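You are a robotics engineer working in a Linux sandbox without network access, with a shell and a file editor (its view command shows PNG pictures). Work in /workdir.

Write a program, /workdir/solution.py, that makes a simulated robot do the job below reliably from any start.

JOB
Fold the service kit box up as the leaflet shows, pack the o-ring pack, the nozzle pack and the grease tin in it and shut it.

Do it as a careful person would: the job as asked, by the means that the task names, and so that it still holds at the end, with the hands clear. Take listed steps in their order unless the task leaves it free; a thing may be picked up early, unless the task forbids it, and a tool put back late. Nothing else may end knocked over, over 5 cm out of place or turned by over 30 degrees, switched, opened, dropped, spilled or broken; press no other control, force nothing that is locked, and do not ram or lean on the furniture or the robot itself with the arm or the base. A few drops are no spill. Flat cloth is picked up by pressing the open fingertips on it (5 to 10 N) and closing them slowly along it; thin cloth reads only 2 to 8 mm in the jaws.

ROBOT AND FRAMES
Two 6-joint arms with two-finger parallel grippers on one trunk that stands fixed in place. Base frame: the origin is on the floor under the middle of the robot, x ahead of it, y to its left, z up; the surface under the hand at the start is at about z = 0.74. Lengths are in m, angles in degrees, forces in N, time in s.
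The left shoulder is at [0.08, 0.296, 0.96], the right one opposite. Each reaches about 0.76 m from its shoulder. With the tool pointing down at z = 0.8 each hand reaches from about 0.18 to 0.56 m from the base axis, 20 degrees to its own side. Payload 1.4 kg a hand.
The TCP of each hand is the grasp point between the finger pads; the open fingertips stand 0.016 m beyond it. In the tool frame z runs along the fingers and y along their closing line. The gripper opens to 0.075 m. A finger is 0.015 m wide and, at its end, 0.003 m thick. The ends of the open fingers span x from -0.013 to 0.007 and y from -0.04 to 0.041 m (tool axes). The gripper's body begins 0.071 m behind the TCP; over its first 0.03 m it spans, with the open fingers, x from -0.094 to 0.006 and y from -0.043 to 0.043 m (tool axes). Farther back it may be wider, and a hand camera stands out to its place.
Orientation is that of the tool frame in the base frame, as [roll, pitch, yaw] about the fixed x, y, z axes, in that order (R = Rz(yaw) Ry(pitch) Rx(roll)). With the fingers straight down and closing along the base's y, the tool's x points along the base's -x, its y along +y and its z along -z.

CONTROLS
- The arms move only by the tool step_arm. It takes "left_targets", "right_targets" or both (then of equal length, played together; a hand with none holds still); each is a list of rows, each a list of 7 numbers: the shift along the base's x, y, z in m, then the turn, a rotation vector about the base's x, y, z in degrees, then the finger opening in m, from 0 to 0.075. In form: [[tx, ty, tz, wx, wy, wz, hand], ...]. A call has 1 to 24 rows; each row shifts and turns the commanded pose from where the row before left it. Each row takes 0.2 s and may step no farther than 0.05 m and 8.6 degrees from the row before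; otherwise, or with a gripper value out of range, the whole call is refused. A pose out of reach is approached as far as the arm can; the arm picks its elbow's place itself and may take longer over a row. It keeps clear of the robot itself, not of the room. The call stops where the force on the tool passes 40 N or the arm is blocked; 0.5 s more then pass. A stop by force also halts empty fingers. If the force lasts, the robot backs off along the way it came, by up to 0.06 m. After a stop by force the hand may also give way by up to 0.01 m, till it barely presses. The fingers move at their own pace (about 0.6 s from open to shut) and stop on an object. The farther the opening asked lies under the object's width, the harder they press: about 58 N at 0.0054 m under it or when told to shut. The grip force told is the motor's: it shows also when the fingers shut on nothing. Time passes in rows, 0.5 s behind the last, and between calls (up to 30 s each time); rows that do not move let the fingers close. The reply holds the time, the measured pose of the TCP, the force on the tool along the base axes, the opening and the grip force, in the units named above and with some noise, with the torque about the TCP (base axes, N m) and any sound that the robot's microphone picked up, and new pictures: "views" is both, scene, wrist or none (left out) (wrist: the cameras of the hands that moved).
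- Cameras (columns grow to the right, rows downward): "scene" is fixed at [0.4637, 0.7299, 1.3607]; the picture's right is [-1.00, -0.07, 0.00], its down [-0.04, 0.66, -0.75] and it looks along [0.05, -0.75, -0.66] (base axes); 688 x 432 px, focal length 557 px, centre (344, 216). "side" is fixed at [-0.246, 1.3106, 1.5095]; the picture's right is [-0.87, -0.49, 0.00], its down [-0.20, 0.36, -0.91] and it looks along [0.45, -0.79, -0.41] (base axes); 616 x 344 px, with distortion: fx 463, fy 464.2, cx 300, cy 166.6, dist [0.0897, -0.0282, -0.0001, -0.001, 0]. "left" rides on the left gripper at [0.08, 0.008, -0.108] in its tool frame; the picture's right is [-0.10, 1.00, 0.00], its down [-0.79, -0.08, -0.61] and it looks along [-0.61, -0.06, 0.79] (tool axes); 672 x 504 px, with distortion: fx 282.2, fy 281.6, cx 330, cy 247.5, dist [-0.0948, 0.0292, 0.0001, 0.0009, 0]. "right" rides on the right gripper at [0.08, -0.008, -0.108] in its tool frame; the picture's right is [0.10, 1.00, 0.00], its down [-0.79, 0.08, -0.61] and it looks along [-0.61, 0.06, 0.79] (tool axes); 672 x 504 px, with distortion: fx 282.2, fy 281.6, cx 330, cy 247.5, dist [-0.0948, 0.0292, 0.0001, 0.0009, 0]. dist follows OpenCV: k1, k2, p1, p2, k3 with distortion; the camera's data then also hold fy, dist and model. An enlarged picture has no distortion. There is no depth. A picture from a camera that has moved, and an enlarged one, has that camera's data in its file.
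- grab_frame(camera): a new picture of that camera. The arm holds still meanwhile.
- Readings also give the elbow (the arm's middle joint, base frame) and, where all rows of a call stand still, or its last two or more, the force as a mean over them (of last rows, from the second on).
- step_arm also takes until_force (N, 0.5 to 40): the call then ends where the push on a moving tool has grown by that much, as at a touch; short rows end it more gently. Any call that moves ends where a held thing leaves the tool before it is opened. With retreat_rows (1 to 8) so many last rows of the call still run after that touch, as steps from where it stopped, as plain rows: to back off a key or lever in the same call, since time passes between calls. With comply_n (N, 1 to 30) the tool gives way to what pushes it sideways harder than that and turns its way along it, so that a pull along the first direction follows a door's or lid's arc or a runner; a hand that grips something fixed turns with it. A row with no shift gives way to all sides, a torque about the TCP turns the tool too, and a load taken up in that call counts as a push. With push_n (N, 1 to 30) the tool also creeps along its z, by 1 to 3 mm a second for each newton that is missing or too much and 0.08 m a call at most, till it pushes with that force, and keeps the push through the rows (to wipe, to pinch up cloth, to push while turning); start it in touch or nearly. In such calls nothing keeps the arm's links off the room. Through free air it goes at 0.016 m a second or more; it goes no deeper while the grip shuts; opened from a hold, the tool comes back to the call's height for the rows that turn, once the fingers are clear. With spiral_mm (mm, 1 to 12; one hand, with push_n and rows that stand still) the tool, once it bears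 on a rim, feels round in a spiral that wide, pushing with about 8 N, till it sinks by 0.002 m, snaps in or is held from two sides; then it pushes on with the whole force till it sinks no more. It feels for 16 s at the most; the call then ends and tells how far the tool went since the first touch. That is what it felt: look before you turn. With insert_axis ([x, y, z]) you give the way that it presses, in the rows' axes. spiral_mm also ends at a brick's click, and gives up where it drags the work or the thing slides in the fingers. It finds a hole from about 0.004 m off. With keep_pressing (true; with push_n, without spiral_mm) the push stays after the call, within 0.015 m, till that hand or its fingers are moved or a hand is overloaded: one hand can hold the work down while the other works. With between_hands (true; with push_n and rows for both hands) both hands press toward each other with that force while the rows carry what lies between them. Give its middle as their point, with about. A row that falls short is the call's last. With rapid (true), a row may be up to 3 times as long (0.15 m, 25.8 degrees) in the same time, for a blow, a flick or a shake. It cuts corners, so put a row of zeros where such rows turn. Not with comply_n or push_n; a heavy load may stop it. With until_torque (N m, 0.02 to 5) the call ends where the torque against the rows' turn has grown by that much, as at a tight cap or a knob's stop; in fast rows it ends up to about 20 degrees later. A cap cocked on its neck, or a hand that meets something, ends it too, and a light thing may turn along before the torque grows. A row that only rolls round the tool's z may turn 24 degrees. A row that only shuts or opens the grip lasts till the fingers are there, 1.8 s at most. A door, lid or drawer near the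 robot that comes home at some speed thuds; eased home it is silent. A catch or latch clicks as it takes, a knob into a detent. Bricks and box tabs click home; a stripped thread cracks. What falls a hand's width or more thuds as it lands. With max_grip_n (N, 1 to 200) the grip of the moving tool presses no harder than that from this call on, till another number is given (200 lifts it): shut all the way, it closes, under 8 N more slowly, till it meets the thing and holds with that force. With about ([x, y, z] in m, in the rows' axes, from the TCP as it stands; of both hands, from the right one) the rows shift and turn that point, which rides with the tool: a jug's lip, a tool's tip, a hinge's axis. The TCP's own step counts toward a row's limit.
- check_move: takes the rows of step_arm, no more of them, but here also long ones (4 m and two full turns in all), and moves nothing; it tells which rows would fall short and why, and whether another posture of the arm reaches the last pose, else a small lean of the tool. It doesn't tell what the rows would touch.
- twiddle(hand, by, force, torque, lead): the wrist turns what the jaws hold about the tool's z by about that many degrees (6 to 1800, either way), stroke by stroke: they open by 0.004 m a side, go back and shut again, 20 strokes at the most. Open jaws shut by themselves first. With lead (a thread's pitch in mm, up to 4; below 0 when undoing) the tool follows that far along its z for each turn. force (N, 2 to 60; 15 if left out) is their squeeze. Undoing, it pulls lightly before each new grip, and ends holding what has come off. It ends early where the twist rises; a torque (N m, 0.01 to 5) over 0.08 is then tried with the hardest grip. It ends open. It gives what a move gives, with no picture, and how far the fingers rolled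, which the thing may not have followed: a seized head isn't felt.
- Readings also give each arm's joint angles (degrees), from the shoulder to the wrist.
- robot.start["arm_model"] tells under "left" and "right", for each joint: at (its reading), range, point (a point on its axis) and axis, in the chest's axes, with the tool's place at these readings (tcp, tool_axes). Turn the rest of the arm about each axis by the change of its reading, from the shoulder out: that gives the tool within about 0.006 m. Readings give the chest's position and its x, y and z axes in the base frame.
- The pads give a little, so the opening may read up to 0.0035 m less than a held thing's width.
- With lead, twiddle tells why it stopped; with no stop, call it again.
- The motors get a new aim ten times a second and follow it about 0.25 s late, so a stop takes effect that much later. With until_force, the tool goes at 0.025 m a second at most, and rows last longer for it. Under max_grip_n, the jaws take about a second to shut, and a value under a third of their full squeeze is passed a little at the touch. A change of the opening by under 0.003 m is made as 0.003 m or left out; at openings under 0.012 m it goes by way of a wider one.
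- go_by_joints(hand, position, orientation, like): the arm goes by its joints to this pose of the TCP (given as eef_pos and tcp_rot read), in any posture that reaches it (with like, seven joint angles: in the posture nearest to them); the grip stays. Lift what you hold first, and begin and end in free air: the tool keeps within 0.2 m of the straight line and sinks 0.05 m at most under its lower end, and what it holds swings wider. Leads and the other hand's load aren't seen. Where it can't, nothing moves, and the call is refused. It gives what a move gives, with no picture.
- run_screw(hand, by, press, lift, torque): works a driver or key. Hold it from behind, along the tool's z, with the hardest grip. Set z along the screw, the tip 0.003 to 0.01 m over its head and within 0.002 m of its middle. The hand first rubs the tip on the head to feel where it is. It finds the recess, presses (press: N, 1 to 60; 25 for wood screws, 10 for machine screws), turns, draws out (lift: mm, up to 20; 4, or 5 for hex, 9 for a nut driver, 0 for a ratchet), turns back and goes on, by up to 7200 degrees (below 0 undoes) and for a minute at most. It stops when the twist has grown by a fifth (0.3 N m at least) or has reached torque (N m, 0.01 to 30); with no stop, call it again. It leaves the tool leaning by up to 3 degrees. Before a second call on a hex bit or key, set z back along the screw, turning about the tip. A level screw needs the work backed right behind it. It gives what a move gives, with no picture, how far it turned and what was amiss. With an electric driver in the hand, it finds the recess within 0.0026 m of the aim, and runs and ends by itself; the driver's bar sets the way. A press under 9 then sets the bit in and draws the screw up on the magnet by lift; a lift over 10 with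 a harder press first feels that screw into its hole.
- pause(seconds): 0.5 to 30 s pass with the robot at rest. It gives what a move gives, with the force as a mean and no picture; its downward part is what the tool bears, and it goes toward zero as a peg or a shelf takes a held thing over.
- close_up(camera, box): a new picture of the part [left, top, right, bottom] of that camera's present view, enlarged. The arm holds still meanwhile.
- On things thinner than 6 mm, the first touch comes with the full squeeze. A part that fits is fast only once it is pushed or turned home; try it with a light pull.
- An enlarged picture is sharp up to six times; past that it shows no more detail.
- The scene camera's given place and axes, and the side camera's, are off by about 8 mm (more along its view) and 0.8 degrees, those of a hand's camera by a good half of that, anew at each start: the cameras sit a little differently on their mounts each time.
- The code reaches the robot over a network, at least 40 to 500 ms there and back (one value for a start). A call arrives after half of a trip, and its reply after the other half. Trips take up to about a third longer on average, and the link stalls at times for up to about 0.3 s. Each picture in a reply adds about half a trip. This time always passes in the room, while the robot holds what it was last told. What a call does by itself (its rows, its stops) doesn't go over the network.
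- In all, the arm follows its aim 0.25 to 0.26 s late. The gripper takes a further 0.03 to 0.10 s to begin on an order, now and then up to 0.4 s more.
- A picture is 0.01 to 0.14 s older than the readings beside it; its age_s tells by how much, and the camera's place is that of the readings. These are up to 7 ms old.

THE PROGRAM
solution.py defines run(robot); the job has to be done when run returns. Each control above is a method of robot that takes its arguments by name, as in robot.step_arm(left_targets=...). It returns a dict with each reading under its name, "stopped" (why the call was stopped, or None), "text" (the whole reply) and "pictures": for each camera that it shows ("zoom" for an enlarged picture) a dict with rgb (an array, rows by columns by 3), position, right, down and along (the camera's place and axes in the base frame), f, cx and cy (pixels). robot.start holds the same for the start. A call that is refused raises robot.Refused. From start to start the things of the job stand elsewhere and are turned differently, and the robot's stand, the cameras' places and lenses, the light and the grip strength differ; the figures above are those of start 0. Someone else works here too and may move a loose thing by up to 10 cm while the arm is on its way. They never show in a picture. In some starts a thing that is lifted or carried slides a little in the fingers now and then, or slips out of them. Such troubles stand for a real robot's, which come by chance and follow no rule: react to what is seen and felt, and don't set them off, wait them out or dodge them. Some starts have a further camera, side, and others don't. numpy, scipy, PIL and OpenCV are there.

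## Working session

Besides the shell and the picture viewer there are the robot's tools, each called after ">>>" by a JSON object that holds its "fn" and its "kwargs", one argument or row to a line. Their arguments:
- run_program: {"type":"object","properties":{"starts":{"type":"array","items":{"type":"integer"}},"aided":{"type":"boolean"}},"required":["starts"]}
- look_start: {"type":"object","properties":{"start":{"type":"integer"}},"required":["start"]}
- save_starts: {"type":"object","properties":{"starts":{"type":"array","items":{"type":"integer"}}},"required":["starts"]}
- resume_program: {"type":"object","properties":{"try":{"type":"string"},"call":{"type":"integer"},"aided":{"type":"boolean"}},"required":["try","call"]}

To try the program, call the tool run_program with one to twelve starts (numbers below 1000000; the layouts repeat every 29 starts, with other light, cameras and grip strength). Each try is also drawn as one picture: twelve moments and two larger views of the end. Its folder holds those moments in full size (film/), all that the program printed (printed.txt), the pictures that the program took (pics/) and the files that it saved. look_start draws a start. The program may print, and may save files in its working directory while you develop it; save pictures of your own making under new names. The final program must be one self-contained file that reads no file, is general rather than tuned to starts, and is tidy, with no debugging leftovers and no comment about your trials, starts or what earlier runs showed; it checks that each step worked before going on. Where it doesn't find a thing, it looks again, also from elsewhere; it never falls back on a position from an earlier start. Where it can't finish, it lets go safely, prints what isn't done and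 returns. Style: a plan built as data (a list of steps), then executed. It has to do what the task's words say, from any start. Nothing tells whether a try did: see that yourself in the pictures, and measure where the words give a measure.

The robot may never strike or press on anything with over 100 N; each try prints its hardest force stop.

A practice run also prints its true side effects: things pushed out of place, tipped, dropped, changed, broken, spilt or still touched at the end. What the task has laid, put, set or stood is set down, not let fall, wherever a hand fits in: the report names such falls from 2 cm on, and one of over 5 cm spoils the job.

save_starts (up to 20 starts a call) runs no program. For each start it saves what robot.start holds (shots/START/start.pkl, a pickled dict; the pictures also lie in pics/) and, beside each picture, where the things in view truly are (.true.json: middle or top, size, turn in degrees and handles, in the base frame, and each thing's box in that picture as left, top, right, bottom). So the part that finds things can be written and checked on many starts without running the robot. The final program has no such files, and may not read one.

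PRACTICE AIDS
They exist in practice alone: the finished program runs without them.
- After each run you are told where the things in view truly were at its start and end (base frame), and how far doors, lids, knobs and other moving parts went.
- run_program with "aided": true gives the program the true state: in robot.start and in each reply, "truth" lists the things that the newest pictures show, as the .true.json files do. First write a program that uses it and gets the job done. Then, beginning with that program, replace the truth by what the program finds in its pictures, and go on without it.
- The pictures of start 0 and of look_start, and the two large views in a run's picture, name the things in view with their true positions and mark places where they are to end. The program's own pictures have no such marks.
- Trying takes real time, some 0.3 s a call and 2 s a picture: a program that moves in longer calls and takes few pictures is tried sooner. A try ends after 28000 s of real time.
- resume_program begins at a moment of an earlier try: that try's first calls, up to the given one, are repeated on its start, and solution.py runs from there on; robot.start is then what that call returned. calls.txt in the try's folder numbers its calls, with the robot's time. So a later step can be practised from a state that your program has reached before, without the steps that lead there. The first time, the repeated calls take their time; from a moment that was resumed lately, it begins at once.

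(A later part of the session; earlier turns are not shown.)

View /workdir/runs/002_start0/pics/001_zoom.png

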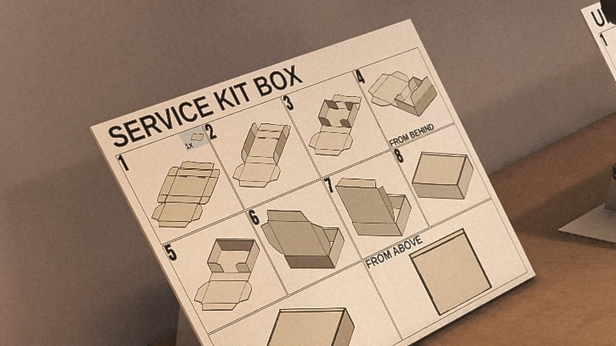

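View /workdir/runs/002_start0/pics/002_zoom.png

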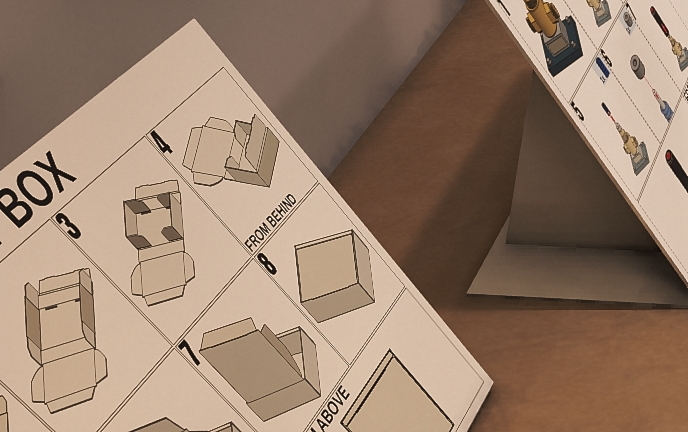

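View /workdir/runs/002_start0/pics/004_zoom.png

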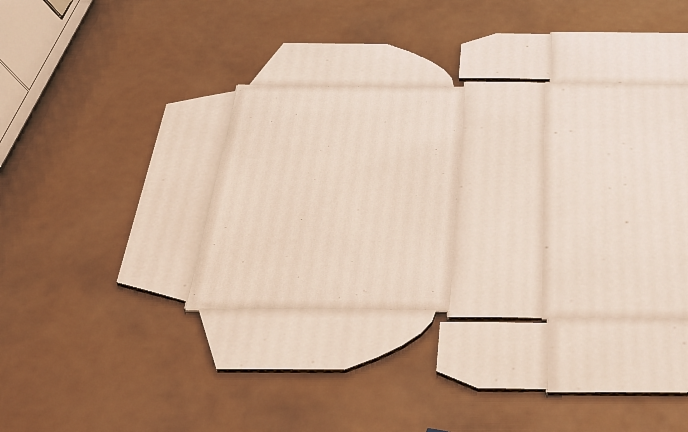

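View /workdir/runs/002_start0/pics/005_zoom.png

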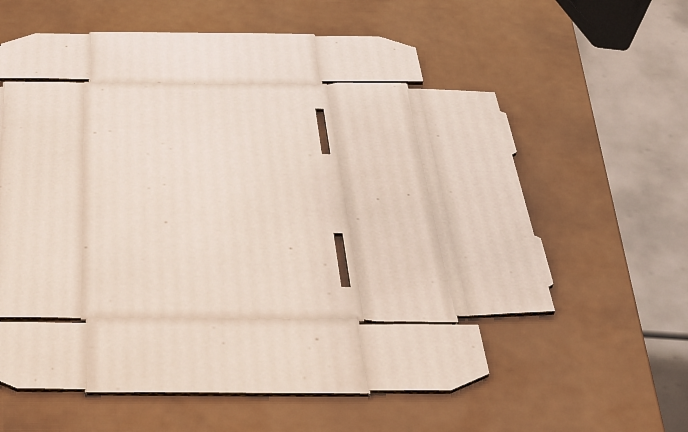

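View /workdir/runs/002_start0/pics/006_zoom.png

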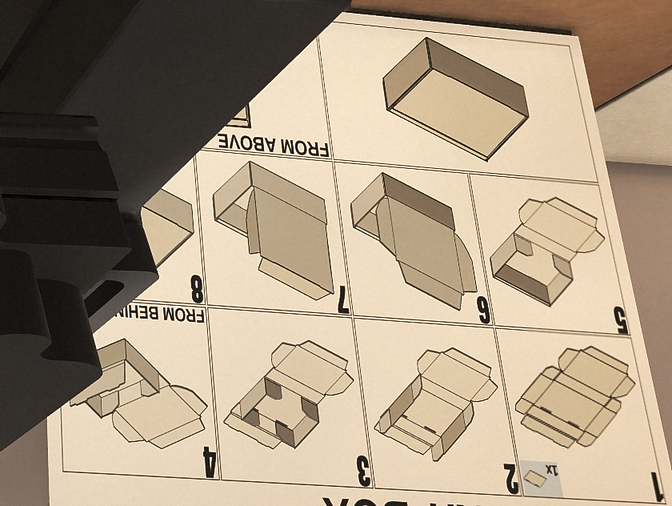

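View /workdir/runs/002_start0/film.png

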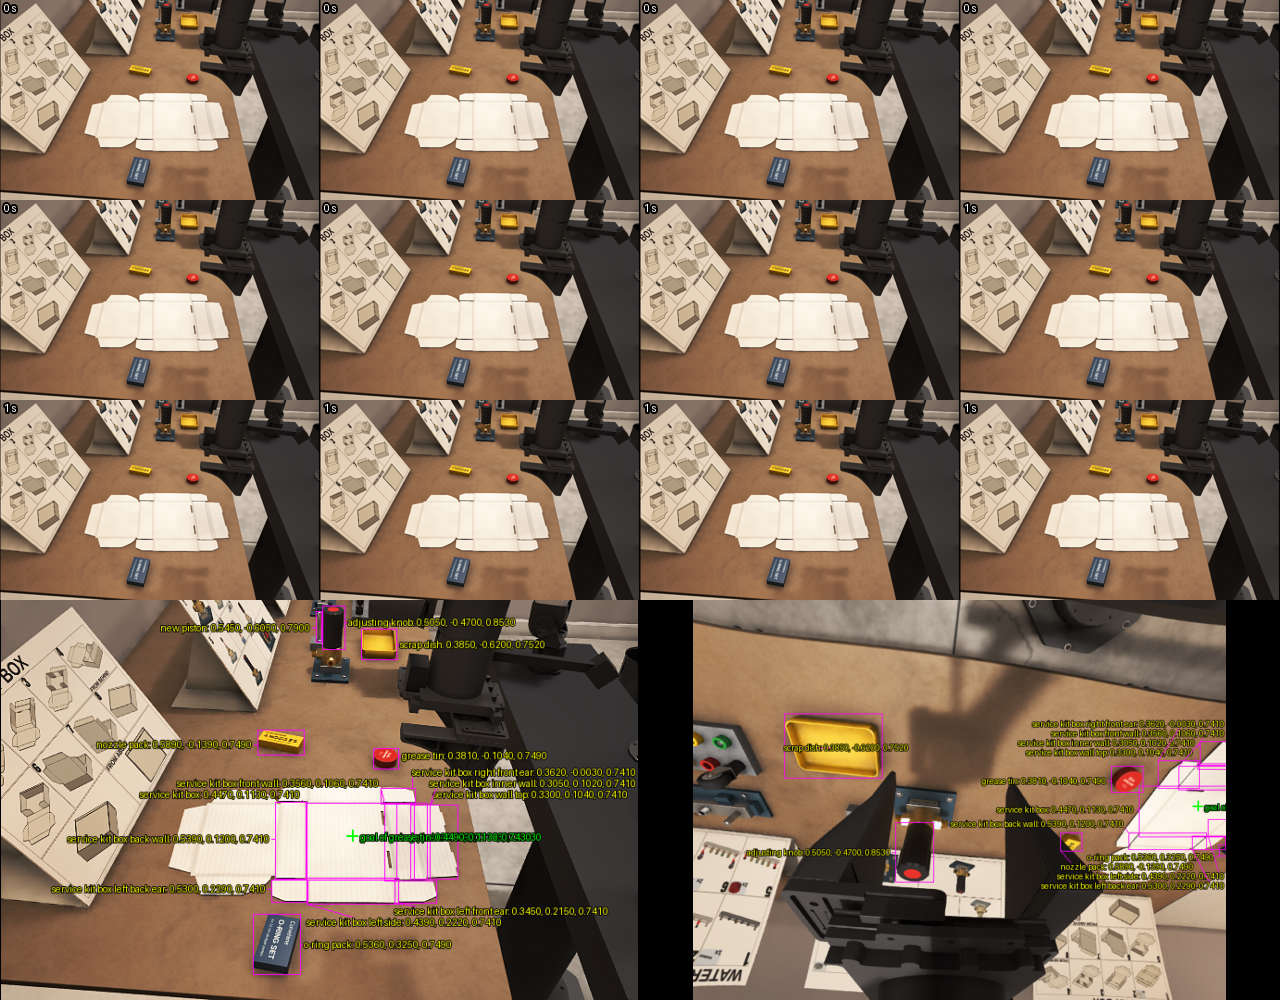

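```bash
cd /workdir; mkdir -p tmp; cat > tmp/survey.py <<'EOF'
import pickle, json, numpy as np, glob
from PIL import Image
ims=[]
for i in range(20):
    s=pickle.load(open(f'shots/{i}/start.pkl','rb'))
    T={}
    for f in glob.glob(f'shots/{i}/pics/*.true.json'):
        for t in json.load(open(f))['things']: T[t['name']]=t
    b=T.get('service kit box')
    print(i, list(s['pictures']), b['centre'], b['size'], b['yaw'], [ (T[n]['centre'][:2],T[n]['size'],T[n]['yaw']) if n in T else None for n in ('o-ring pack','nozzle pack','grease tin')])
    print('    ', s['left_eef_pos'], s['right_eef_pos'], s['chest position'], s['chest axes'][0], s['pictures']['scene']['position'], s['pictures']['scene']['f'], T['service kit box inside']['size'])
    ims.append(s['pictures']['scene']['rgb'])
W=np.vstack([np.hstack(ims[r*4:r*4+4]) for r in range(5)])
Image.fromarray(W).resize((W.shape[1]*2//3,W.shape[0]*2//3),Image.LANCZOS).save('tmp/survey.png')
names=set()
for f in glob.glob('shots/*/pics/*.true.json'):
    for t in json.load(open(f))['things']: names.add(t['name'])
print(names)
EOF
python3 tmp/survey.py
```

```text
0 ['scene', 'right', 'left', 'side'] [0.447, 0.113, 0.741] [0.173, 0.138, 0.003] -86.0 [([0.536, 0.325], [0.075, 0.045, 0.018], 83.0), ([0.589, -0.139], [0.085, 0.036, 0.019], 167.0), ([0.381, -0.104], [0.047, 0.047, 0.018], 69.0)]
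     [0.3184, 0.2388, 1.0047] [0.285, -0.4288, 0.9736] [-0.0001, -0.0, 0.9601] [1.0, 0.0004, 0.0] [0.4637 0.7299 1.3607] 557.0 [0.146, 0.101]
1 ['scene', 'right', 'left', 'side'] [0.411, -0.067, 0.741] [0.173, 0.138, 0.003] -83.0 [([0.479, 0.162], [0.075, 0.045, 0.018], -33.0), ([0.646, -0.277], [0.085, 0.036, 0.019], -135.0), ([0.345, -0.276], [0.047, 0.047, 0.018], -153.0)]
     [0.2647, 0.0626, 0.991] [0.3151, -0.2351, 0.9505] [0.0001, 0.0001, 0.96] [1.0, 0.0, 0.0] [0.2746 0.4419 1.5916] 568.7 [0.146, 0.101]
2 ['scene', 'right', 'left', 'side'] [0.372, -0.001, 0.741] [0.173, 0.138, 0.003] -94.0 [([0.488, 0.232], [0.075, 0.045, 0.018], -163.0), ([0.469, -0.18], [0.085, 0.036, 0.019], 25.0), ([0.334, -0.26], [0.047, 0.047, 0.018], -130.0)]
     [0.3266, 0.0766, 0.9529] [0.3051, -0.129, 0.951] [0.0001, 0.0, 0.96] [1.0, 0.0004, 0.0] [0.3779 0.6876 1.3328] 584.1 [0.146, 0.101]
3 ['scene', 'right', 'left', 'side'] [0.327, -0.046, 0.741] [0.173, 0.138, 0.003] -109.0 [([0.439, 0.233], [0.075, 0.045, 0.018], -180.0), ([0.336, -0.227], [0.085, 0.036, 0.019], -179.0), ([0.62, -0.26], [0.047, 0.047, 0.018], -155.0)]
     [0.2622, 0.075, 0.9975] [0.3255, -0.2235, 0.9801] [0.0001, -0.0001, 0.9602] [1.0, 0.0, 0.0] [0.3128 0.6199 1.4459] 502.7 [0.146, 0.101]
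4 ['scene', 'right', 'left', 'side'] [0.285, -0.025, 0.741] [0.173, 0.138, 0.003] -79.0 [([0.301, 0.166], [0.075, 0.045, 0.018], 97.0), ([0.486, -0.181], [0.085, 0.036, 0.019], -114.0), ([0.37, -0.257], [0.047, 0.047, 0.018], -2.0)]
     [0.268, 0.0657, 1.004] [0.28, -0.1811, 1.013] [0.0, 0.0, 0.96] [1.0, 0.0, 0.0] [ 0.2768 -0.7109  1.3732] 593.5 [0.146, 0.101]
5 ['scene', 'right', 'left', 'side'] [0.376, 0.037, 0.741] [0.173, 0.138, 0.003] -87.0 [([0.291, 0.257], [0.075, 0.045, 0.018], -145.0), ([0.448, -0.231], [0.085, 0.036, 0.019], 163.0), ([0.35, -0.176], [0.047, 0.047, 0.018], 129.0)]
     [0.308, 0.13, 0.9498] [0.2546, -0.0938, 1.0165] [0.0, -0.0, 0.96] [1.0, 0.0004, 0.0] [0.8574 0.2001 1.6266] 456.8 [0.146, 0.101]
6 ['scene', 'right', 'left', 'side'] [0.465, -0.056, 0.741] [0.173, 0.138, 0.003] -77.0 [([0.579, 0.168], [0.075, 0.045, 0.018], -129.0), ([0.683, -0.324], [0.085, 0.036, 0.019], 108.0), ([0.598, -0.257], [0.047, 0.047, 0.018], 93.0)]
     [0.2722, 0.0377, 0.953] [0.3282, -0.2221, 0.9873] [0.0001, 0.0001, 0.9601] [1.0, 0.0, 0.0] [0.5464 0.573  1.4473] 523.1 [0.146, 0.101]
7 ['scene', 'right', 'left', 'side'] [0.386, 0.095, 0.741] [0.173, 0.138, 0.003] -74.0 [([0.287, 0.27], [0.075, 0.045, 0.018], -124.0), ([0.427, -0.148], [0.085, 0.036, 0.019], -170.0), ([0.398, -0.226], [0.047, 0.047, 0.018], 71.0)]
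     [0.3352, 0.2103, 0.9494] [0.3261, -0.0744, 0.9502] [0.0001, -0.0002, 0.96] [1.0, 0.0, 0.0] [0.031  1.0358 1.5479] 593.5 [0.146, 0.101]
8 ['scene', 'right', 'left', 'side'] [0.42, -0.095, 0.741] [0.173, 0.138, 0.003] -107.0 [([0.358, 0.14], [0.075, 0.045, 0.018], -169.0), ([0.446, -0.308], [0.085, 0.036, 0.019], 27.0), ([0.324, -0.269], [0.047, 0.047, 0.018], -39.0)]
     [0.2734, 0.0215, 0.9513] [0.3177, -0.2359, 0.9493] [0.0001, 0.0, 0.9602] [1.0, 0.0, 0.0] [0.2332 0.8233 1.6803] 593.5 [0.146, 0.101]
9 ['scene', 'right', 'left', 'side'] [0.454, 0.074, 0.741] [0.173, 0.138, 0.003] -61.0 [([0.39, 0.275], [0.075, 0.045, 0.018], 121.0), ([0.442, -0.241], [0.085, 0.036, 0.019], -100.0), ([0.608, -0.087], [0.047, 0.047, 0.018], -153.0)]
     [0.3056, 0.1304, 0.9502] [0.3584, -0.1614, 0.9517] [-0.0001, 0.0002, 0.9601] [1.0, 0.0, 0.0] [0.2804 0.639  1.5246] 534.4 [0.146, 0.101]
10 ['scene', 'right', 'left', 'side'] [0.311, 0.046, 0.741] [0.173, 0.138, 0.003] -85.0 [([0.32, 0.302], [0.075, 0.045, 0.018], 101.0), ([0.584, -0.092], [0.085, 0.036, 0.019], -125.0), ([0.448, -0.156], [0.047, 0.047, 0.018], -160.0)]
     [0.3626, 0.2258, 0.9495] [0.2738, -0.4456, 0.9736] [-0.0, 0.0001, 0.9601] [1.0, 0.0004, 0.0] [ 0.6023 -0.6721  1.5352] 593.5 [0.146, 0.101]
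11 ['scene', 'right', 'left', 'side'] [0.384, 0.015, 0.741] [0.173, 0.138, 0.003] -78.0 [([0.487, 0.205], [0.075, 0.045, 0.018], 115.0), ([0.46, -0.183], [0.085, 0.036, 0.019], -159.0), ([0.614, -0.177], [0.047, 0.047, 0.018], 109.0)]
     [0.3207, 0.0888, 0.9505] [0.3631, -0.1548, 0.9507] [0.0, -0.0, 0.9601] [1.0, 0.0, 0.0] [-0.0104  0.923   1.5408] 593.5 [0.146, 0.101]
12 ['scene', 'right', 'left', 'side'] [0.439, -0.152, 0.741] [0.173, 0.138, 0.003] -105.0 [([0.258, 0.051], [0.075, 0.045, 0.018], -33.0), ([0.326, -0.313], [0.085, 0.036, 0.019], -179.0), ([0.54, -0.359], [0.047, 0.047, 0.018], -15.0)]
     [0.2747, 0.0175, 0.9516] [0.3072, -0.3215, 1.0149] [-0.0, 0.0, 0.96] [1.0, 0.0, 0.0] [ 0.7895 -0.6004  1.53  ] 457.4 [0.146, 0.101]
13 ['scene', 'right', 'left', 'side'] [0.378, -0.095, 0.741] [0.173, 0.138, 0.003] -67.0 [([0.3, 0.073], [0.075, 0.045, 0.018], 3.0), ([0.654, -0.296], [0.085, 0.036, 0.019], -116.0), ([0.498, -0.255], [0.047, 0.047, 0.018], -84.0)]
     [0.2733, 0.0318, 0.9523] [0.312, -0.2423, 0.9501] [0.0, -0.0001, 0.96] [1.0, 0.0, 0.0] [0.3756 0.5448 1.4554] 582.8 [0.146, 0.101]
14 ['scene', 'right', 'left', 'side'] [0.443, -0.069, 0.741] [0.173, 0.138, 0.003] -108.0 [([0.455, 0.178], [0.075, 0.045, 0.018], -171.0), ([0.57, -0.302], [0.085, 0.036, 0.019], -116.0), ([0.326, -0.244], [0.047, 0.047, 0.018], -152.0)]
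     [0.2699, 0.0592, 1.0087] [0.3252, -0.2271, 1.0] [-0.0002, 0.0, 0.96] [1.0, 0.0, 0.0] [0.1372 0.6073 1.321 ] 562.5 [0.146, 0.101]
15 ['scene', 'right', 'left', 'side'] [0.45, -0.092, 0.741] [0.173, 0.138, 0.003] -108.0 [([0.484, 0.179], [0.075, 0.045, 0.018], -97.0), ([0.546, -0.371], [0.085, 0.036, 0.019], -138.0), ([0.373, -0.279], [0.047, 0.047, 0.018], 40.0)]
     [0.2719, 0.0397, 0.9728] [0.315, -0.2398, 1.0133] [0.0001, -0.0001, 0.96] [1.0, 0.0, 0.0] [ 0.4068 -0.8239  1.3826] 507.6 [0.146, 0.101]
16 ['scene', 'right', 'left', 'side'] [0.456, -0.035, 0.741] [0.173, 0.138, 0.003] -66.0 [([0.359, 0.193], [0.075, 0.045, 0.018], 9.0), ([0.393, -0.253], [0.085, 0.036, 0.019], 35.0), ([0.518, -0.24], [0.047, 0.047, 0.018], 90.0)]
     [0.2676, 0.045, 0.9527] [0.2974, -0.1496, 1.0065] [-0.0, 0.0, 0.96] [1.0, 0.0, 0.0] [0.2817 0.8307 1.7424] 593.5 [0.146, 0.101]
17 ['scene', 'right', 'left', 'side'] [0.289, 0.004, 0.741] [0.173, 0.138, 0.003] -76.0 [([0.425, 0.3], [0.075, 0.045, 0.018], -10.0), ([0.481, -0.155], [0.085, 0.036, 0.019], 37.0), ([0.331, -0.24], [0.047, 0.047, 0.018], -154.0)]
     [0.3145, 0.1226, 0.9491] [0.3386, -0.2057, 0.9503] [0.0001, 0.0002, 0.9601] [1.0, 0.0, 0.0] [ 0.233  -0.7063  1.39  ] 593.5 [0.146, 0.101]
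18 ['scene', 'right', 'left', 'side'] [0.361, 0.07, 0.741] [0.173, 0.138, 0.003] -77.0 [([0.482, 0.291], [0.075, 0.045, 0.018], -39.0), ([0.555, -0.155], [0.085, 0.036, 0.019], 150.0), ([0.392, -0.169], [0.047, 0.047, 0.018], 76.0)]
     [0.2948, 0.1681, 1.0061] [0.3053, -0.1347, 0.9884] [-0.0001, -0.0001, 0.96] [1.0, 0.0004, 0.0] [0.2376 0.8784 1.7252] 593.5 [0.146, 0.101]
19 ['scene', 'right', 'left', 'side'] [0.373, 0.097, 0.741] [0.173, 0.138, 0.003] -68.0 [([0.27, 0.281], [0.075, 0.045, 0.018], -128.0), ([0.214, -0.137], [0.085, 0.036, 0.019], -104.0), ([0.437, -0.19], [0.047, 0.047, 0.018], 46.0)]
     [0.3454, 0.1907, 0.9494] [0.2599, -0.0724, 0.9846] [0.0001, -0.0, 0.96] [1.0, 0.0004, 0.0] [0.0985 0.7004 1.4336] 567.0 [0.146, 0.101]
{'adjusting knob', 'service kit box left lid wing', 'service kit box inner wall', 'service kit box lid', 'service kit box left back ear', 'service kit box back wall', 'o-ring pack', 'scrap dish', 'service kit box right side', 'service kit box right front ear', 'grease tin', 'service kit box wall top', 'service kit box front wall', 'service kit box left side', 'new piston', 'service kit box right back ear', 'nozzle pack', 'service kit box inside', 'service kit box left front ear', 'service kit box right lid wing', 'service kit box'}
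```

View /workdir/tmp/survey.png

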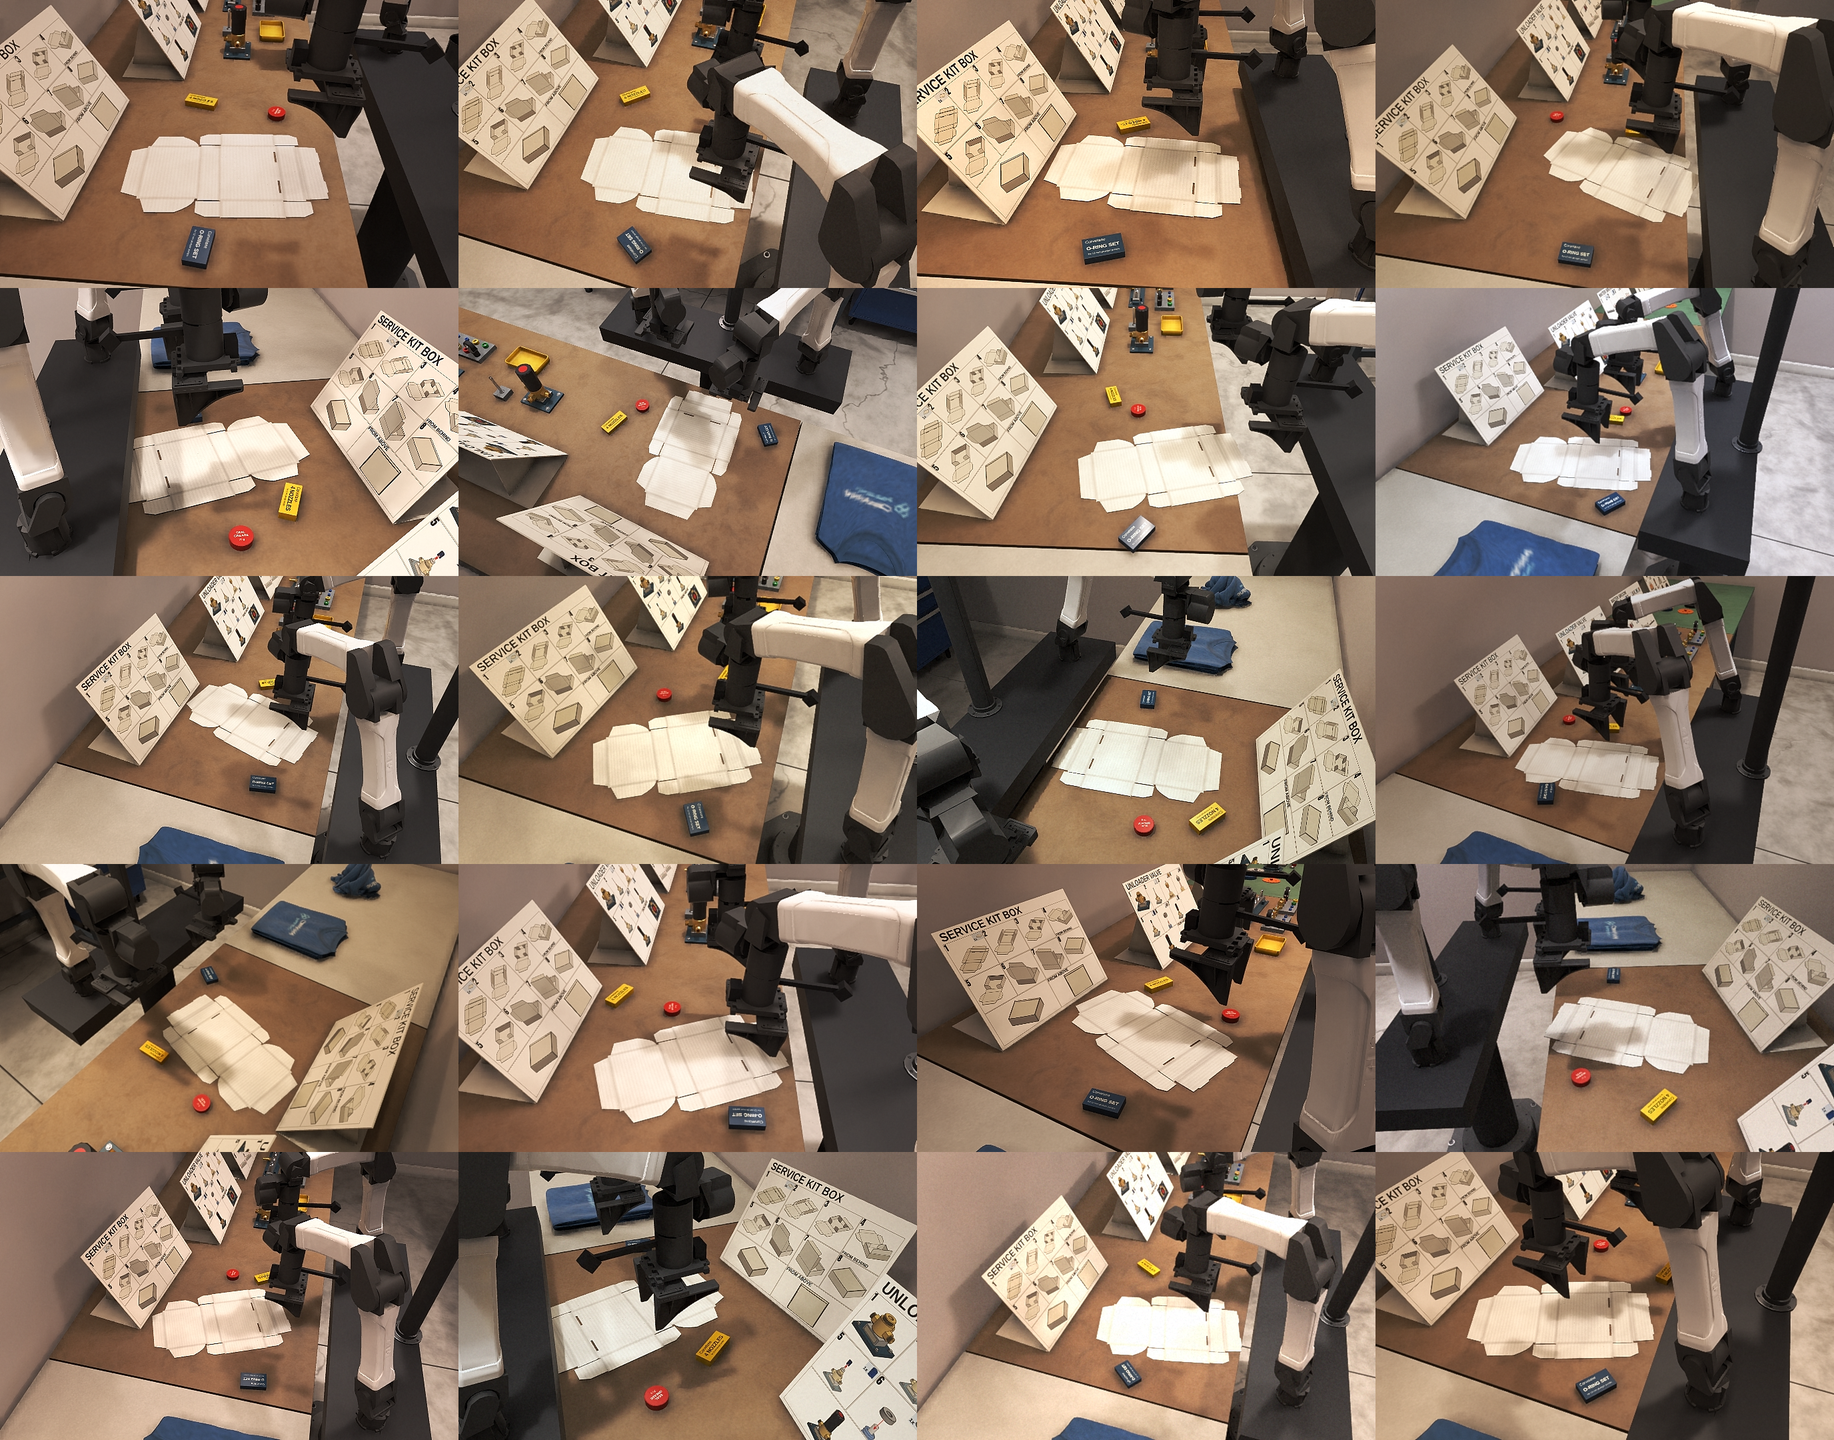

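```bash
cd /workdir; cat > tmp/geom.py <<'EOF'
import pickle, json, numpy as np, glob, collections
acc=collections.defaultdict(lambda: collections.defaultdict(list))
for i in range(20):
    T={}
    for f in glob.glob(f'shots/{i}/pics/*.true.json'):
        for t in json.load(open(f))['things']: T[t['name']]=t
    b=T['service kit box']; c=np.array(b['centre'])
    # refine yaw
    d=np.array(T['service kit box back wall']['centre'])-np.array(T['service kit box inner wall']['centre']) if 'service kit box inner wall' in T and 'service kit box back wall' in T else None
    a=np.arctan2(d[1],d[0]) if d is not None else np.radians(b['yaw']+90)
    R=np.array([[np.cos(a),-np.sin(a),0],[np.sin(a),np.cos(a),0],[0,0,1]])
    for n,t in T.items():
        if n.startswith('service'):
            for k in ('centre','pivot','top'):
                if k in t: acc[n][k].append(R.T@(np.array(t[k])-c))
            if 'handles' in t: acc[n]['handle'].append(R.T@(np.array(t['handles'][0])-c))
            if 'axis' in t: acc[n]['axis'].append(R.T@np.array(t['axis'])/1000)
            if 'shut_open' in t: acc[n]['so'].append(np.array(t['shut_open'])/1000)
        elif n in ('o-ring pack','nozzle pack','grease tin'):
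            print(i,n,np.round(R.T@(np.array(t['centre'])-c),3), end=' | ')
    print()
for n in acc:
    print(n,len(acc[n].get('centre',[])),{k:np.round(np.mean(v,0)*1000,1).tolist() for k,v in acc[n].items()})
EOF
python3 tmp/geom.py
```

```text
0 o-ring pack [0.105 0.205 0.008] | 0 nozzle pack [ 0.122 -0.262  0.008] | 0 grease tin [-0.082 -0.211  0.008] | 
1 o-ring pack [0.096 0.219 0.008] | 1 nozzle pack [ 0.207 -0.237  0.008] | 1 grease tin [-0.091 -0.199  0.008] | 
2 o-ring pack [0.098 0.241 0.008] | 2 nozzle pack [ 0.11  -0.171  0.008] | 2 grease tin [-0.018 -0.261  0.008] | 
3 o-ring pack [0.014 0.3   0.008] | 3 nozzle pack [ 0.068 -0.168  0.008] | 3 grease tin [ 0.347 -0.106  0.008] | 
4 o-ring pack [0.052 0.184 0.008] | 4 nozzle pack [ 0.167 -0.192  0.008] | 4 grease tin [ 0.039 -0.244  0.008] | 
5 o-ring pack [-0.071  0.225  0.008] | 5 nozzle pack [ 0.055 -0.272  0.008] | 5 grease tin [-0.04  -0.211  0.008] | 
6 o-ring pack [0.162 0.192 0.008] | 6 nozzle pack [ 0.151 -0.311  0.008] | 6 grease tin [ 0.083 -0.226  0.008] | 
7 o-ring pack [-0.048  0.195  0.008] | 7 nozzle pack [-0.027 -0.245  0.008] | 7 grease tin [-0.076 -0.312  0.008] | 
8 o-ring pack [-0.13   0.205  0.008] | 8 nozzle pack [ 0.089 -0.195  0.008] | 8 grease tin [-0.039 -0.195  0.008] | 
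9 o-ring pack [0.041 0.207 0.008] | 9 nozzle pack [-0.163 -0.27   0.008] | 9 grease tin [ 0.057 -0.215  0.008] | 
10 o-ring pack [0.031 0.254 0.008] | 10 nozzle pack [ 0.26  -0.161  0.008] | 10 grease tin [ 0.119 -0.213  0.008] | 
11 o-ring pack [0.14  0.165 0.008] | 11 nozzle pack [ 0.034 -0.209  0.008] | 11 grease tin [ 0.186 -0.235  0.008] | 
12 o-ring pack [-0.227  0.149  0.008] | 12 nozzle pack [-0.067 -0.185  0.008] | 12 grease tin [ 0.151 -0.174  0.008] | 
13 o-ring pack [-0.005  0.185  0.008] | 13 nozzle pack [ 0.174 -0.294  0.008] | 13 grease tin [ 0.047 -0.194  0.008] | 
14 o-ring pack [-0.064  0.239  0.008] | 14 nozzle pack [ 0.192 -0.183  0.008] | 14 grease tin [-0.058 -0.202  0.008] | 
15 o-ring pack [-0.053  0.268  0.008] | 15 nozzle pack [ 0.179 -0.235  0.008] | 15 grease tin [-0.014 -0.202  0.008] | 
16 o-ring pack [0.003 0.248 0.008] | 16 nozzle pack [-0.146 -0.174  0.008] | 16 grease tin [-0.026 -0.213  0.008] | 
17 o-ring pack [0.204 0.254 0.008] | 17 nozzle pack [ 0.148 -0.201  0.008] | 17 grease tin [-0.018 -0.247  0.008] | 
18 o-ring pack [0.167 0.189 0.008] | 18 nozzle pack [ 0.139 -0.262  0.008] | 18 grease tin [-0.023 -0.24   0.008] | 
19 o-ring pack [-0.027  0.209  0.008] | 19 nozzle pack [-0.235 -0.157  0.008] | 19 grease tin [-0.048 -0.29   0.008] | 
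service kit box 20 {'centre': [0.0, 0.0, 0.0]}
service kit box inside 0 {'top': [1.6, 0.1, 2.0]}
service kit box left front ear 20 {'centre': [-94.3, 109.0, 0.0], 'pivot': [-65.8, 109.6, 0.0], 'handle': [-116.4, 99.8, 0.0], 'axis': [-0.0, 1.0, 0.0], 'so': [90.0, 0.0]}
service kit box left side 20 {'centre': [-0.1, 109.2, 0.0], 'pivot': [-0.0, 86.6, 0.0], 'axis': [1.0, 0.0, 0.0], 'so': [90.0, 0.0]}
service kit box wall top 20 {'centre': [-117.7, -0.1, 0.0], 'pivot': [-114.0, -0.1, 0.0], 'axis': [-0.0, 1.0, 0.0], 'so': [90.0, 0.0]}
service kit box inner wall 18 {'centre': [-143.1, -0.0, 0.0], 'pivot': [-120.9, -0.1, 0.0], 'handle': [-157.2, 0.0, 0.0], 'axis': [-0.0, 1.0, 0.0], 'so': [90.0, 0.0]}
service kit box front wall 20 {'centre': [-91.9, -0.1, 0.0], 'pivot': [-69.1, 0.1, 0.0], 'axis': [-0.0, 1.0, 0.0], 'so': [90.0, 0.0]}
service kit box left back ear 18 {'centre': [91.1, 108.9, 0.0], 'pivot': [65.7, 109.7, 0.0], 'handle': [110.2, 99.8, 0.0], 'axis': [0.0, -1.0, 0.0], 'so': [90.0, 0.0]}
service kit box right front ear 19 {'centre': [-94.3, -109.0, 0.0], 'pivot': [-65.7, -109.7, 0.0], 'handle': [-116.6, -104.7, 0.0], 'axis': [0.0, 1.0, 0.0], 'so': [90.0, 0.0]}
service kit box back wall 20 {'centre': [91.9, -0.1, 0.0], 'pivot': [69.1, -0.1, 0.0], 'axis': [0.0, -1.0, 0.0], 'so': [90.0, 0.0]}
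service kit box right side 18 {'centre': [-0.0, -109.2, 0.0], 'pivot': [-0.1, -86.5, 0.0], 'axis': [-1.0, 0.0, 0.0], 'so': [90.0, 0.0]}
service kit box right back ear 17 {'centre': [91.2, -109.0, 0.0], 'pivot': [65.6, -109.7, 0.0], 'handle': [110.1, -104.9, 0.0], 'axis': [0.0, -1.0, 0.0], 'so': [90.0, 0.0]}
service kit box right lid wing 5 {'centre': [181.1, -98.9, 0.0], 'pivot': [178.2, -82.0, 0.0], 'handle': [191.4, -110.7, 0.0], 'axis': [-1.0, -0.0, 0.0], 'so': [90.0, 0.0]}
service kit box left lid wing 13 {'centre': [181.1, 98.8, 0.0], 'pivot': [178.4, 81.8, 0.0], 'handle': [191.3, 110.7, 0.0], 'axis': [1.0, -0.0, 0.0], 'so': [90.0, 0.0]}
service kit box lid 5 {'centre': [178.3, -0.2, 0.0], 'pivot': [114.0, -0.1, 0.0], 'axis': [-0.0, -1.0, 0.0], 'so': [90.0, 0.0]}
```

```bash
cd /workdir; cat > solution.py <<'EOF'
import numpy as np
from scipy.spatial.transform import Rotation as Rot
def run(robot):
    s = robot.start
    # point the left camera at the leaflet
    rows=[[0.01,0,0.012,0,-6,0,0.075]]*12
    r = robot.step_arm(left_targets=rows, views="both")
    print(r['text'])
    rows=[[0.01,0,0.0,0,-4,0,0.075]]*6
    r = robot.step_arm(left_targets=rows, views="both")
    print(r['text'])
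EOF
```

```text
(no output)
```

>>> {"fn": "run_program", "kwargs": {
  "starts": [0],
  "aided": true
}}

```text
start 0: the program ran to its end; ended at 5 s after 2 calls; force stops 0; side effects: none; picture: runs/003_start0/film.png
truly, at the start (base frame, m): service kit box middle [0.447, 0.113, 0.741], turned -86.0 degrees; o-ring pack middle [0.536, 0.325, 0.749], turned 83.0 degrees; service kit box inside top [0.449, 0.113, 0.743], turned -86.0 degrees; nozzle pack middle [0.589, -0.139, 0.749], turned 167.0 degrees; grease tin middle [0.381, -0.104, 0.749], turned 69.0 degrees; adjusting knob middle [0.505, -0.47, 0.853], turned -90.0 degrees; service kit box left front ear middle [0.345, 0.215, 0.741], turned to -0.0 degrees (shut 90.0, open 0.0); service kit box left side middle [0.439, 0.222, 0.741], turned to 0.0 degrees (shut 90.0, open 0.0); service kit box wall top middle [0.33, 0.104, 0.741], turned to -0.0 degrees (shut 90.0, open 0.0); service kit box inner wall middle [0.305, 0.102, 0.741], turned to 0.0 degrees (shut 90.0, open 0.0); service kit box front wall middle [0.356, 0.106, 0.741], turned to -0.0 degrees (shut 90.0, open 0.0); scrap dish middle [0.385, -0.62, 0.752], turned -90.0 degrees; service kit box left back ear middle [0.53, 0.229, 0.741], turned to 0.0 degrees (shut 90.0, open 0.0); service kit box right front ear middle [0.362, -0.003, 0.741], turned to -0.0 degrees (shut 90.0, open 0.0); service kit box back wall middle [0.539, 0.12, 0.741], turned to -0.0 degrees (shut 90.0, open 0.0); new piston middle [0.545, -0.605, 0.79], turned -90.0 degrees
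truly, at the end (base frame, m): service kit box middle [0.447, 0.113, 0.741], turned -86.0 degrees; o-ring pack middle [0.536, 0.325, 0.749], turned 83.0 degrees; service kit box inside top [0.449, 0.113, 0.743], turned -86.0 degrees; nozzle pack middle [0.589, -0.139, 0.749], turned 167.0 degrees; grease tin middle [0.381, -0.104, 0.749], turned 69.0 degrees; adjusting knob middle [0.505, -0.47, 0.853], turned -90.0 degrees; scrap dish middle [0.385, -0.62, 0.752], turned -90.0 degrees; new piston middle [0.545, -0.605, 0.79], turned -90.0 degrees; service kit box left back ear middle [0.53, 0.229, 0.741], turned to 0.0 degrees (shut 90.0, open 0.0); service kit box left side middle [0.439, 0.222, 0.741], turned to 0.0 degrees (shut 90.0, open 0.0); service kit box back wall middle [0.539, 0.12, 0.741], turned to -0.0 degrees (shut 90.0, open 0.0); service kit box left lid wing middle [0.62, 0.226, 0.741], turned to 0.0 degrees (shut 90.0, open 0.0); service kit box left front ear middle [0.345, 0.215, 0.741], turned to -0.0 degrees (shut 90.0, open 0.0)
truly, parts that move: service kit box left front ear turns from 90 (shut) to 0 (open) degrees: -0 at the start, -0 to -0 on the way, -0 at the end; service kit box left side turns from 90 (shut) to 0 (open) degrees: 0 at the start, 0 to 0 on the way, 0 at the end; service kit box wall top turns from 90 (shut) to 0 (open) degrees: -0 at the start, -0 to -0 on the way, -0 at the end; service kit box inner wall turns from 90 (shut) to 0 (open) degrees: 0 at the start, 0 to 0 on the way, 0 at the end; service kit box front wall turns from 90 (shut) to 0 (open) degrees: -0 at the start, -0 to -0 on the way, -0 at the end; service kit box left back ear turns from 90 (shut) to 0 (open) degrees: 0 at the start, 0 to 0 on the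 way, 0 at the end; service kit box right front ear turns from 90 (shut) to 0 (open) degrees: -0 at the start, -0 to -0 on the way, -0 at the end; service kit box back wall turns from 90 (shut) to 0 (open) degrees: -0 at the start, -0 to -0 on the way, -0 at the end
time_s: 3.0
left_eef_pos: [0.4371, 0.2372, 1.1373]
left_tcp_rot: [-179.4, 69.6, -179.7]
left_contact_force: [4.5, 0.6, 4.4]
left_ft_torque: [-0.09, 0.15, -0.06]
left_opening: 0.075
left_grip_force: 0.0
left_joint angles: [14.6, -20.1, 0.0, 111.2, 19.9, 103.3, 5.3]
left_elbow: [-0.0079, 0.3182, 1.2079]
right_eef_pos: [0.2849, -0.4288, 0.9737]
right_tcp_rot: [179.5, -0.5, 179.2]
right_contact_force: [1.5, -0.5, 0.1]
right_ft_torque: [0.01, -0.01, -0.04]
right_opening: 0.075
right_grip_force: 0.1
right_joint angles: [-25.8, 6.4, 0.0, 99.4, 75.0, 89.8, -25.0]
right_elbow: [0.1039, -0.3209, 1.222]
left joints allow a turn about the tool's z of: [120.0, -110.0]
chest position: [-0.0001, -0.0, 0.9601]
chest axes: [[1.0, 0.0, 0.0], [0.0, 1.0, 0.0], [0.0, 0.0, 1.0]]
time_s: 4.9
left_eef_pos: [0.4962, 0.2359, 1.1474]
left_tcp_rot: [-3.9, 85.1, -3.7]
left_contact_force: [-0.6, -1.7, 3.2]
left_ft_torque: [-0.04, 0.15, 0.02]
left_opening: 0.075
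left_grip_force: 0.1
left_joint angles: [13.5, -14.8, 0.0, 128.8, -29.1, 103.6, -0.9]
left_elbow: [0.0139, 0.311, 1.2152]
right_eef_pos: [0.2849, -0.4288, 0.9737]
right_tcp_rot: [179.5, -0.5, 179.2]
right_contact_force: [-0.1, 1.3, 0.5]
right_ft_torque: [-0.03, 0.0, -0.04]
right_opening: 0.075
right_grip_force: 0.0
right_joint angles: [-25.8, 6.4, 0.0, 99.4, 75.0, 89.8, -25.0]
right_elbow: [0.1039, -0.3209, 1.222]
left joints allow a turn about the tool's z of: [110.0, -110.0]
chest position: [-0.0001, -0.0, 0.9601]
chest axes: [[1.0, 0.0, 0.0], [0.0, 1.0, 0.0], [0.0, 0.0, 1.0]]
```

```bash
cd /workdir; ls runs/003_start0/pics; python3 -c "
from PIL import Image
import numpy as np
a=[np.array(Image.open('runs/003_start0/pics/%s.png'%n).convert('RGB')) for n in ('001_left','002_left')]
Image.fromarray(np.hstack(a)).save('tmp/a.png')
a=[np.array(Image.open('runs/003_start0/pics/%s.png'%n).convert('RGB')) for n in ('001_scene','002_scene')]
Image.fromarray(np.hstack(a)).save('tmp/b.png')
"
```

```text
000_left.json
000_left.png
000_right.json
000_right.png
000_scene.json
000_scene.png
000_side.json
000_side.png
001_left.json
001_left.png
001_scene.json
001_scene.png
002_left.json
002_left.png
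002_scene.json
002_scene.png
```

View /workdir/tmp/a.png

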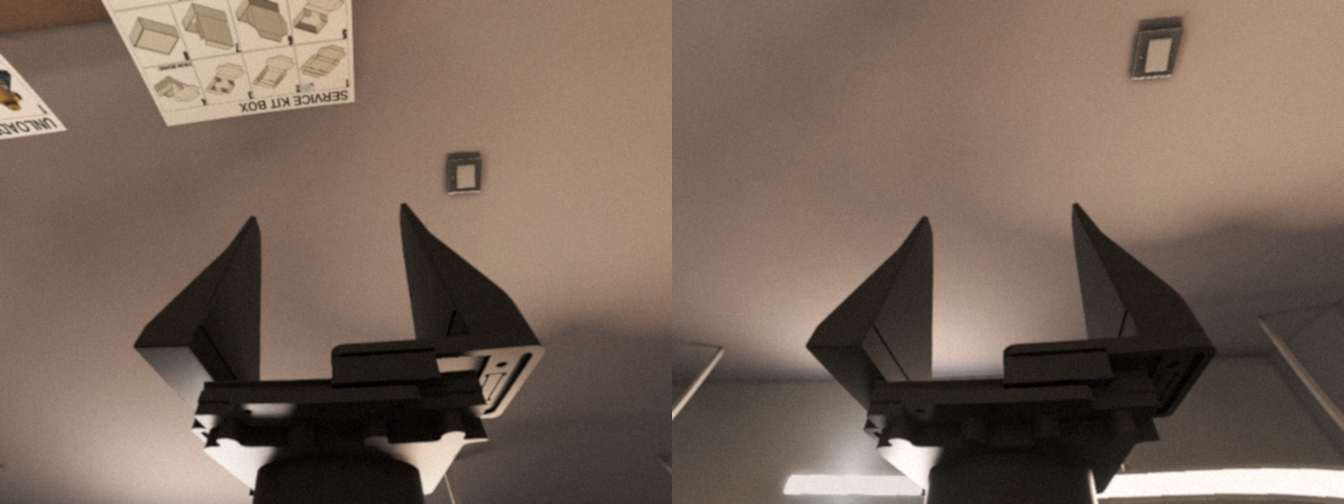

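```bash
cd /workdir; cat > solution.py <<'EOF'
import numpy as np
from scipy.spatial.transform import Rotation as Rot
def run(robot):
    s = robot.start
    rows=[[0.012,-0.002,0.0,0,-3,0,0.075]]*12
    r = robot.step_arm(left_targets=rows, views="both")
    print(r['text'])
    robot.close_up(camera="left", box=[100,0,420,240])
    robot.close_up(camera="left", box=[130,60,290,180])
    robot.close_up(camera="left", box=[240,60,400,180])
    rows=[[-0.005,-0.002,-0.012,0,3,0,0.0]]*12
    r = robot.step_arm(left_targets=rows, views="both")
    print(r['text'])
    robot.close_up(camera="scene", box=[280,0,560,220])
    rows=[[0,0,0,0,0,-7.5,0.0]]*12
    r = robot.step_arm(left_targets=rows, views="both")
    print(r['text'])
    robot.close_up(camera="scene", box=[280,0,560,220])
EOF
```

```text
(no output)
```

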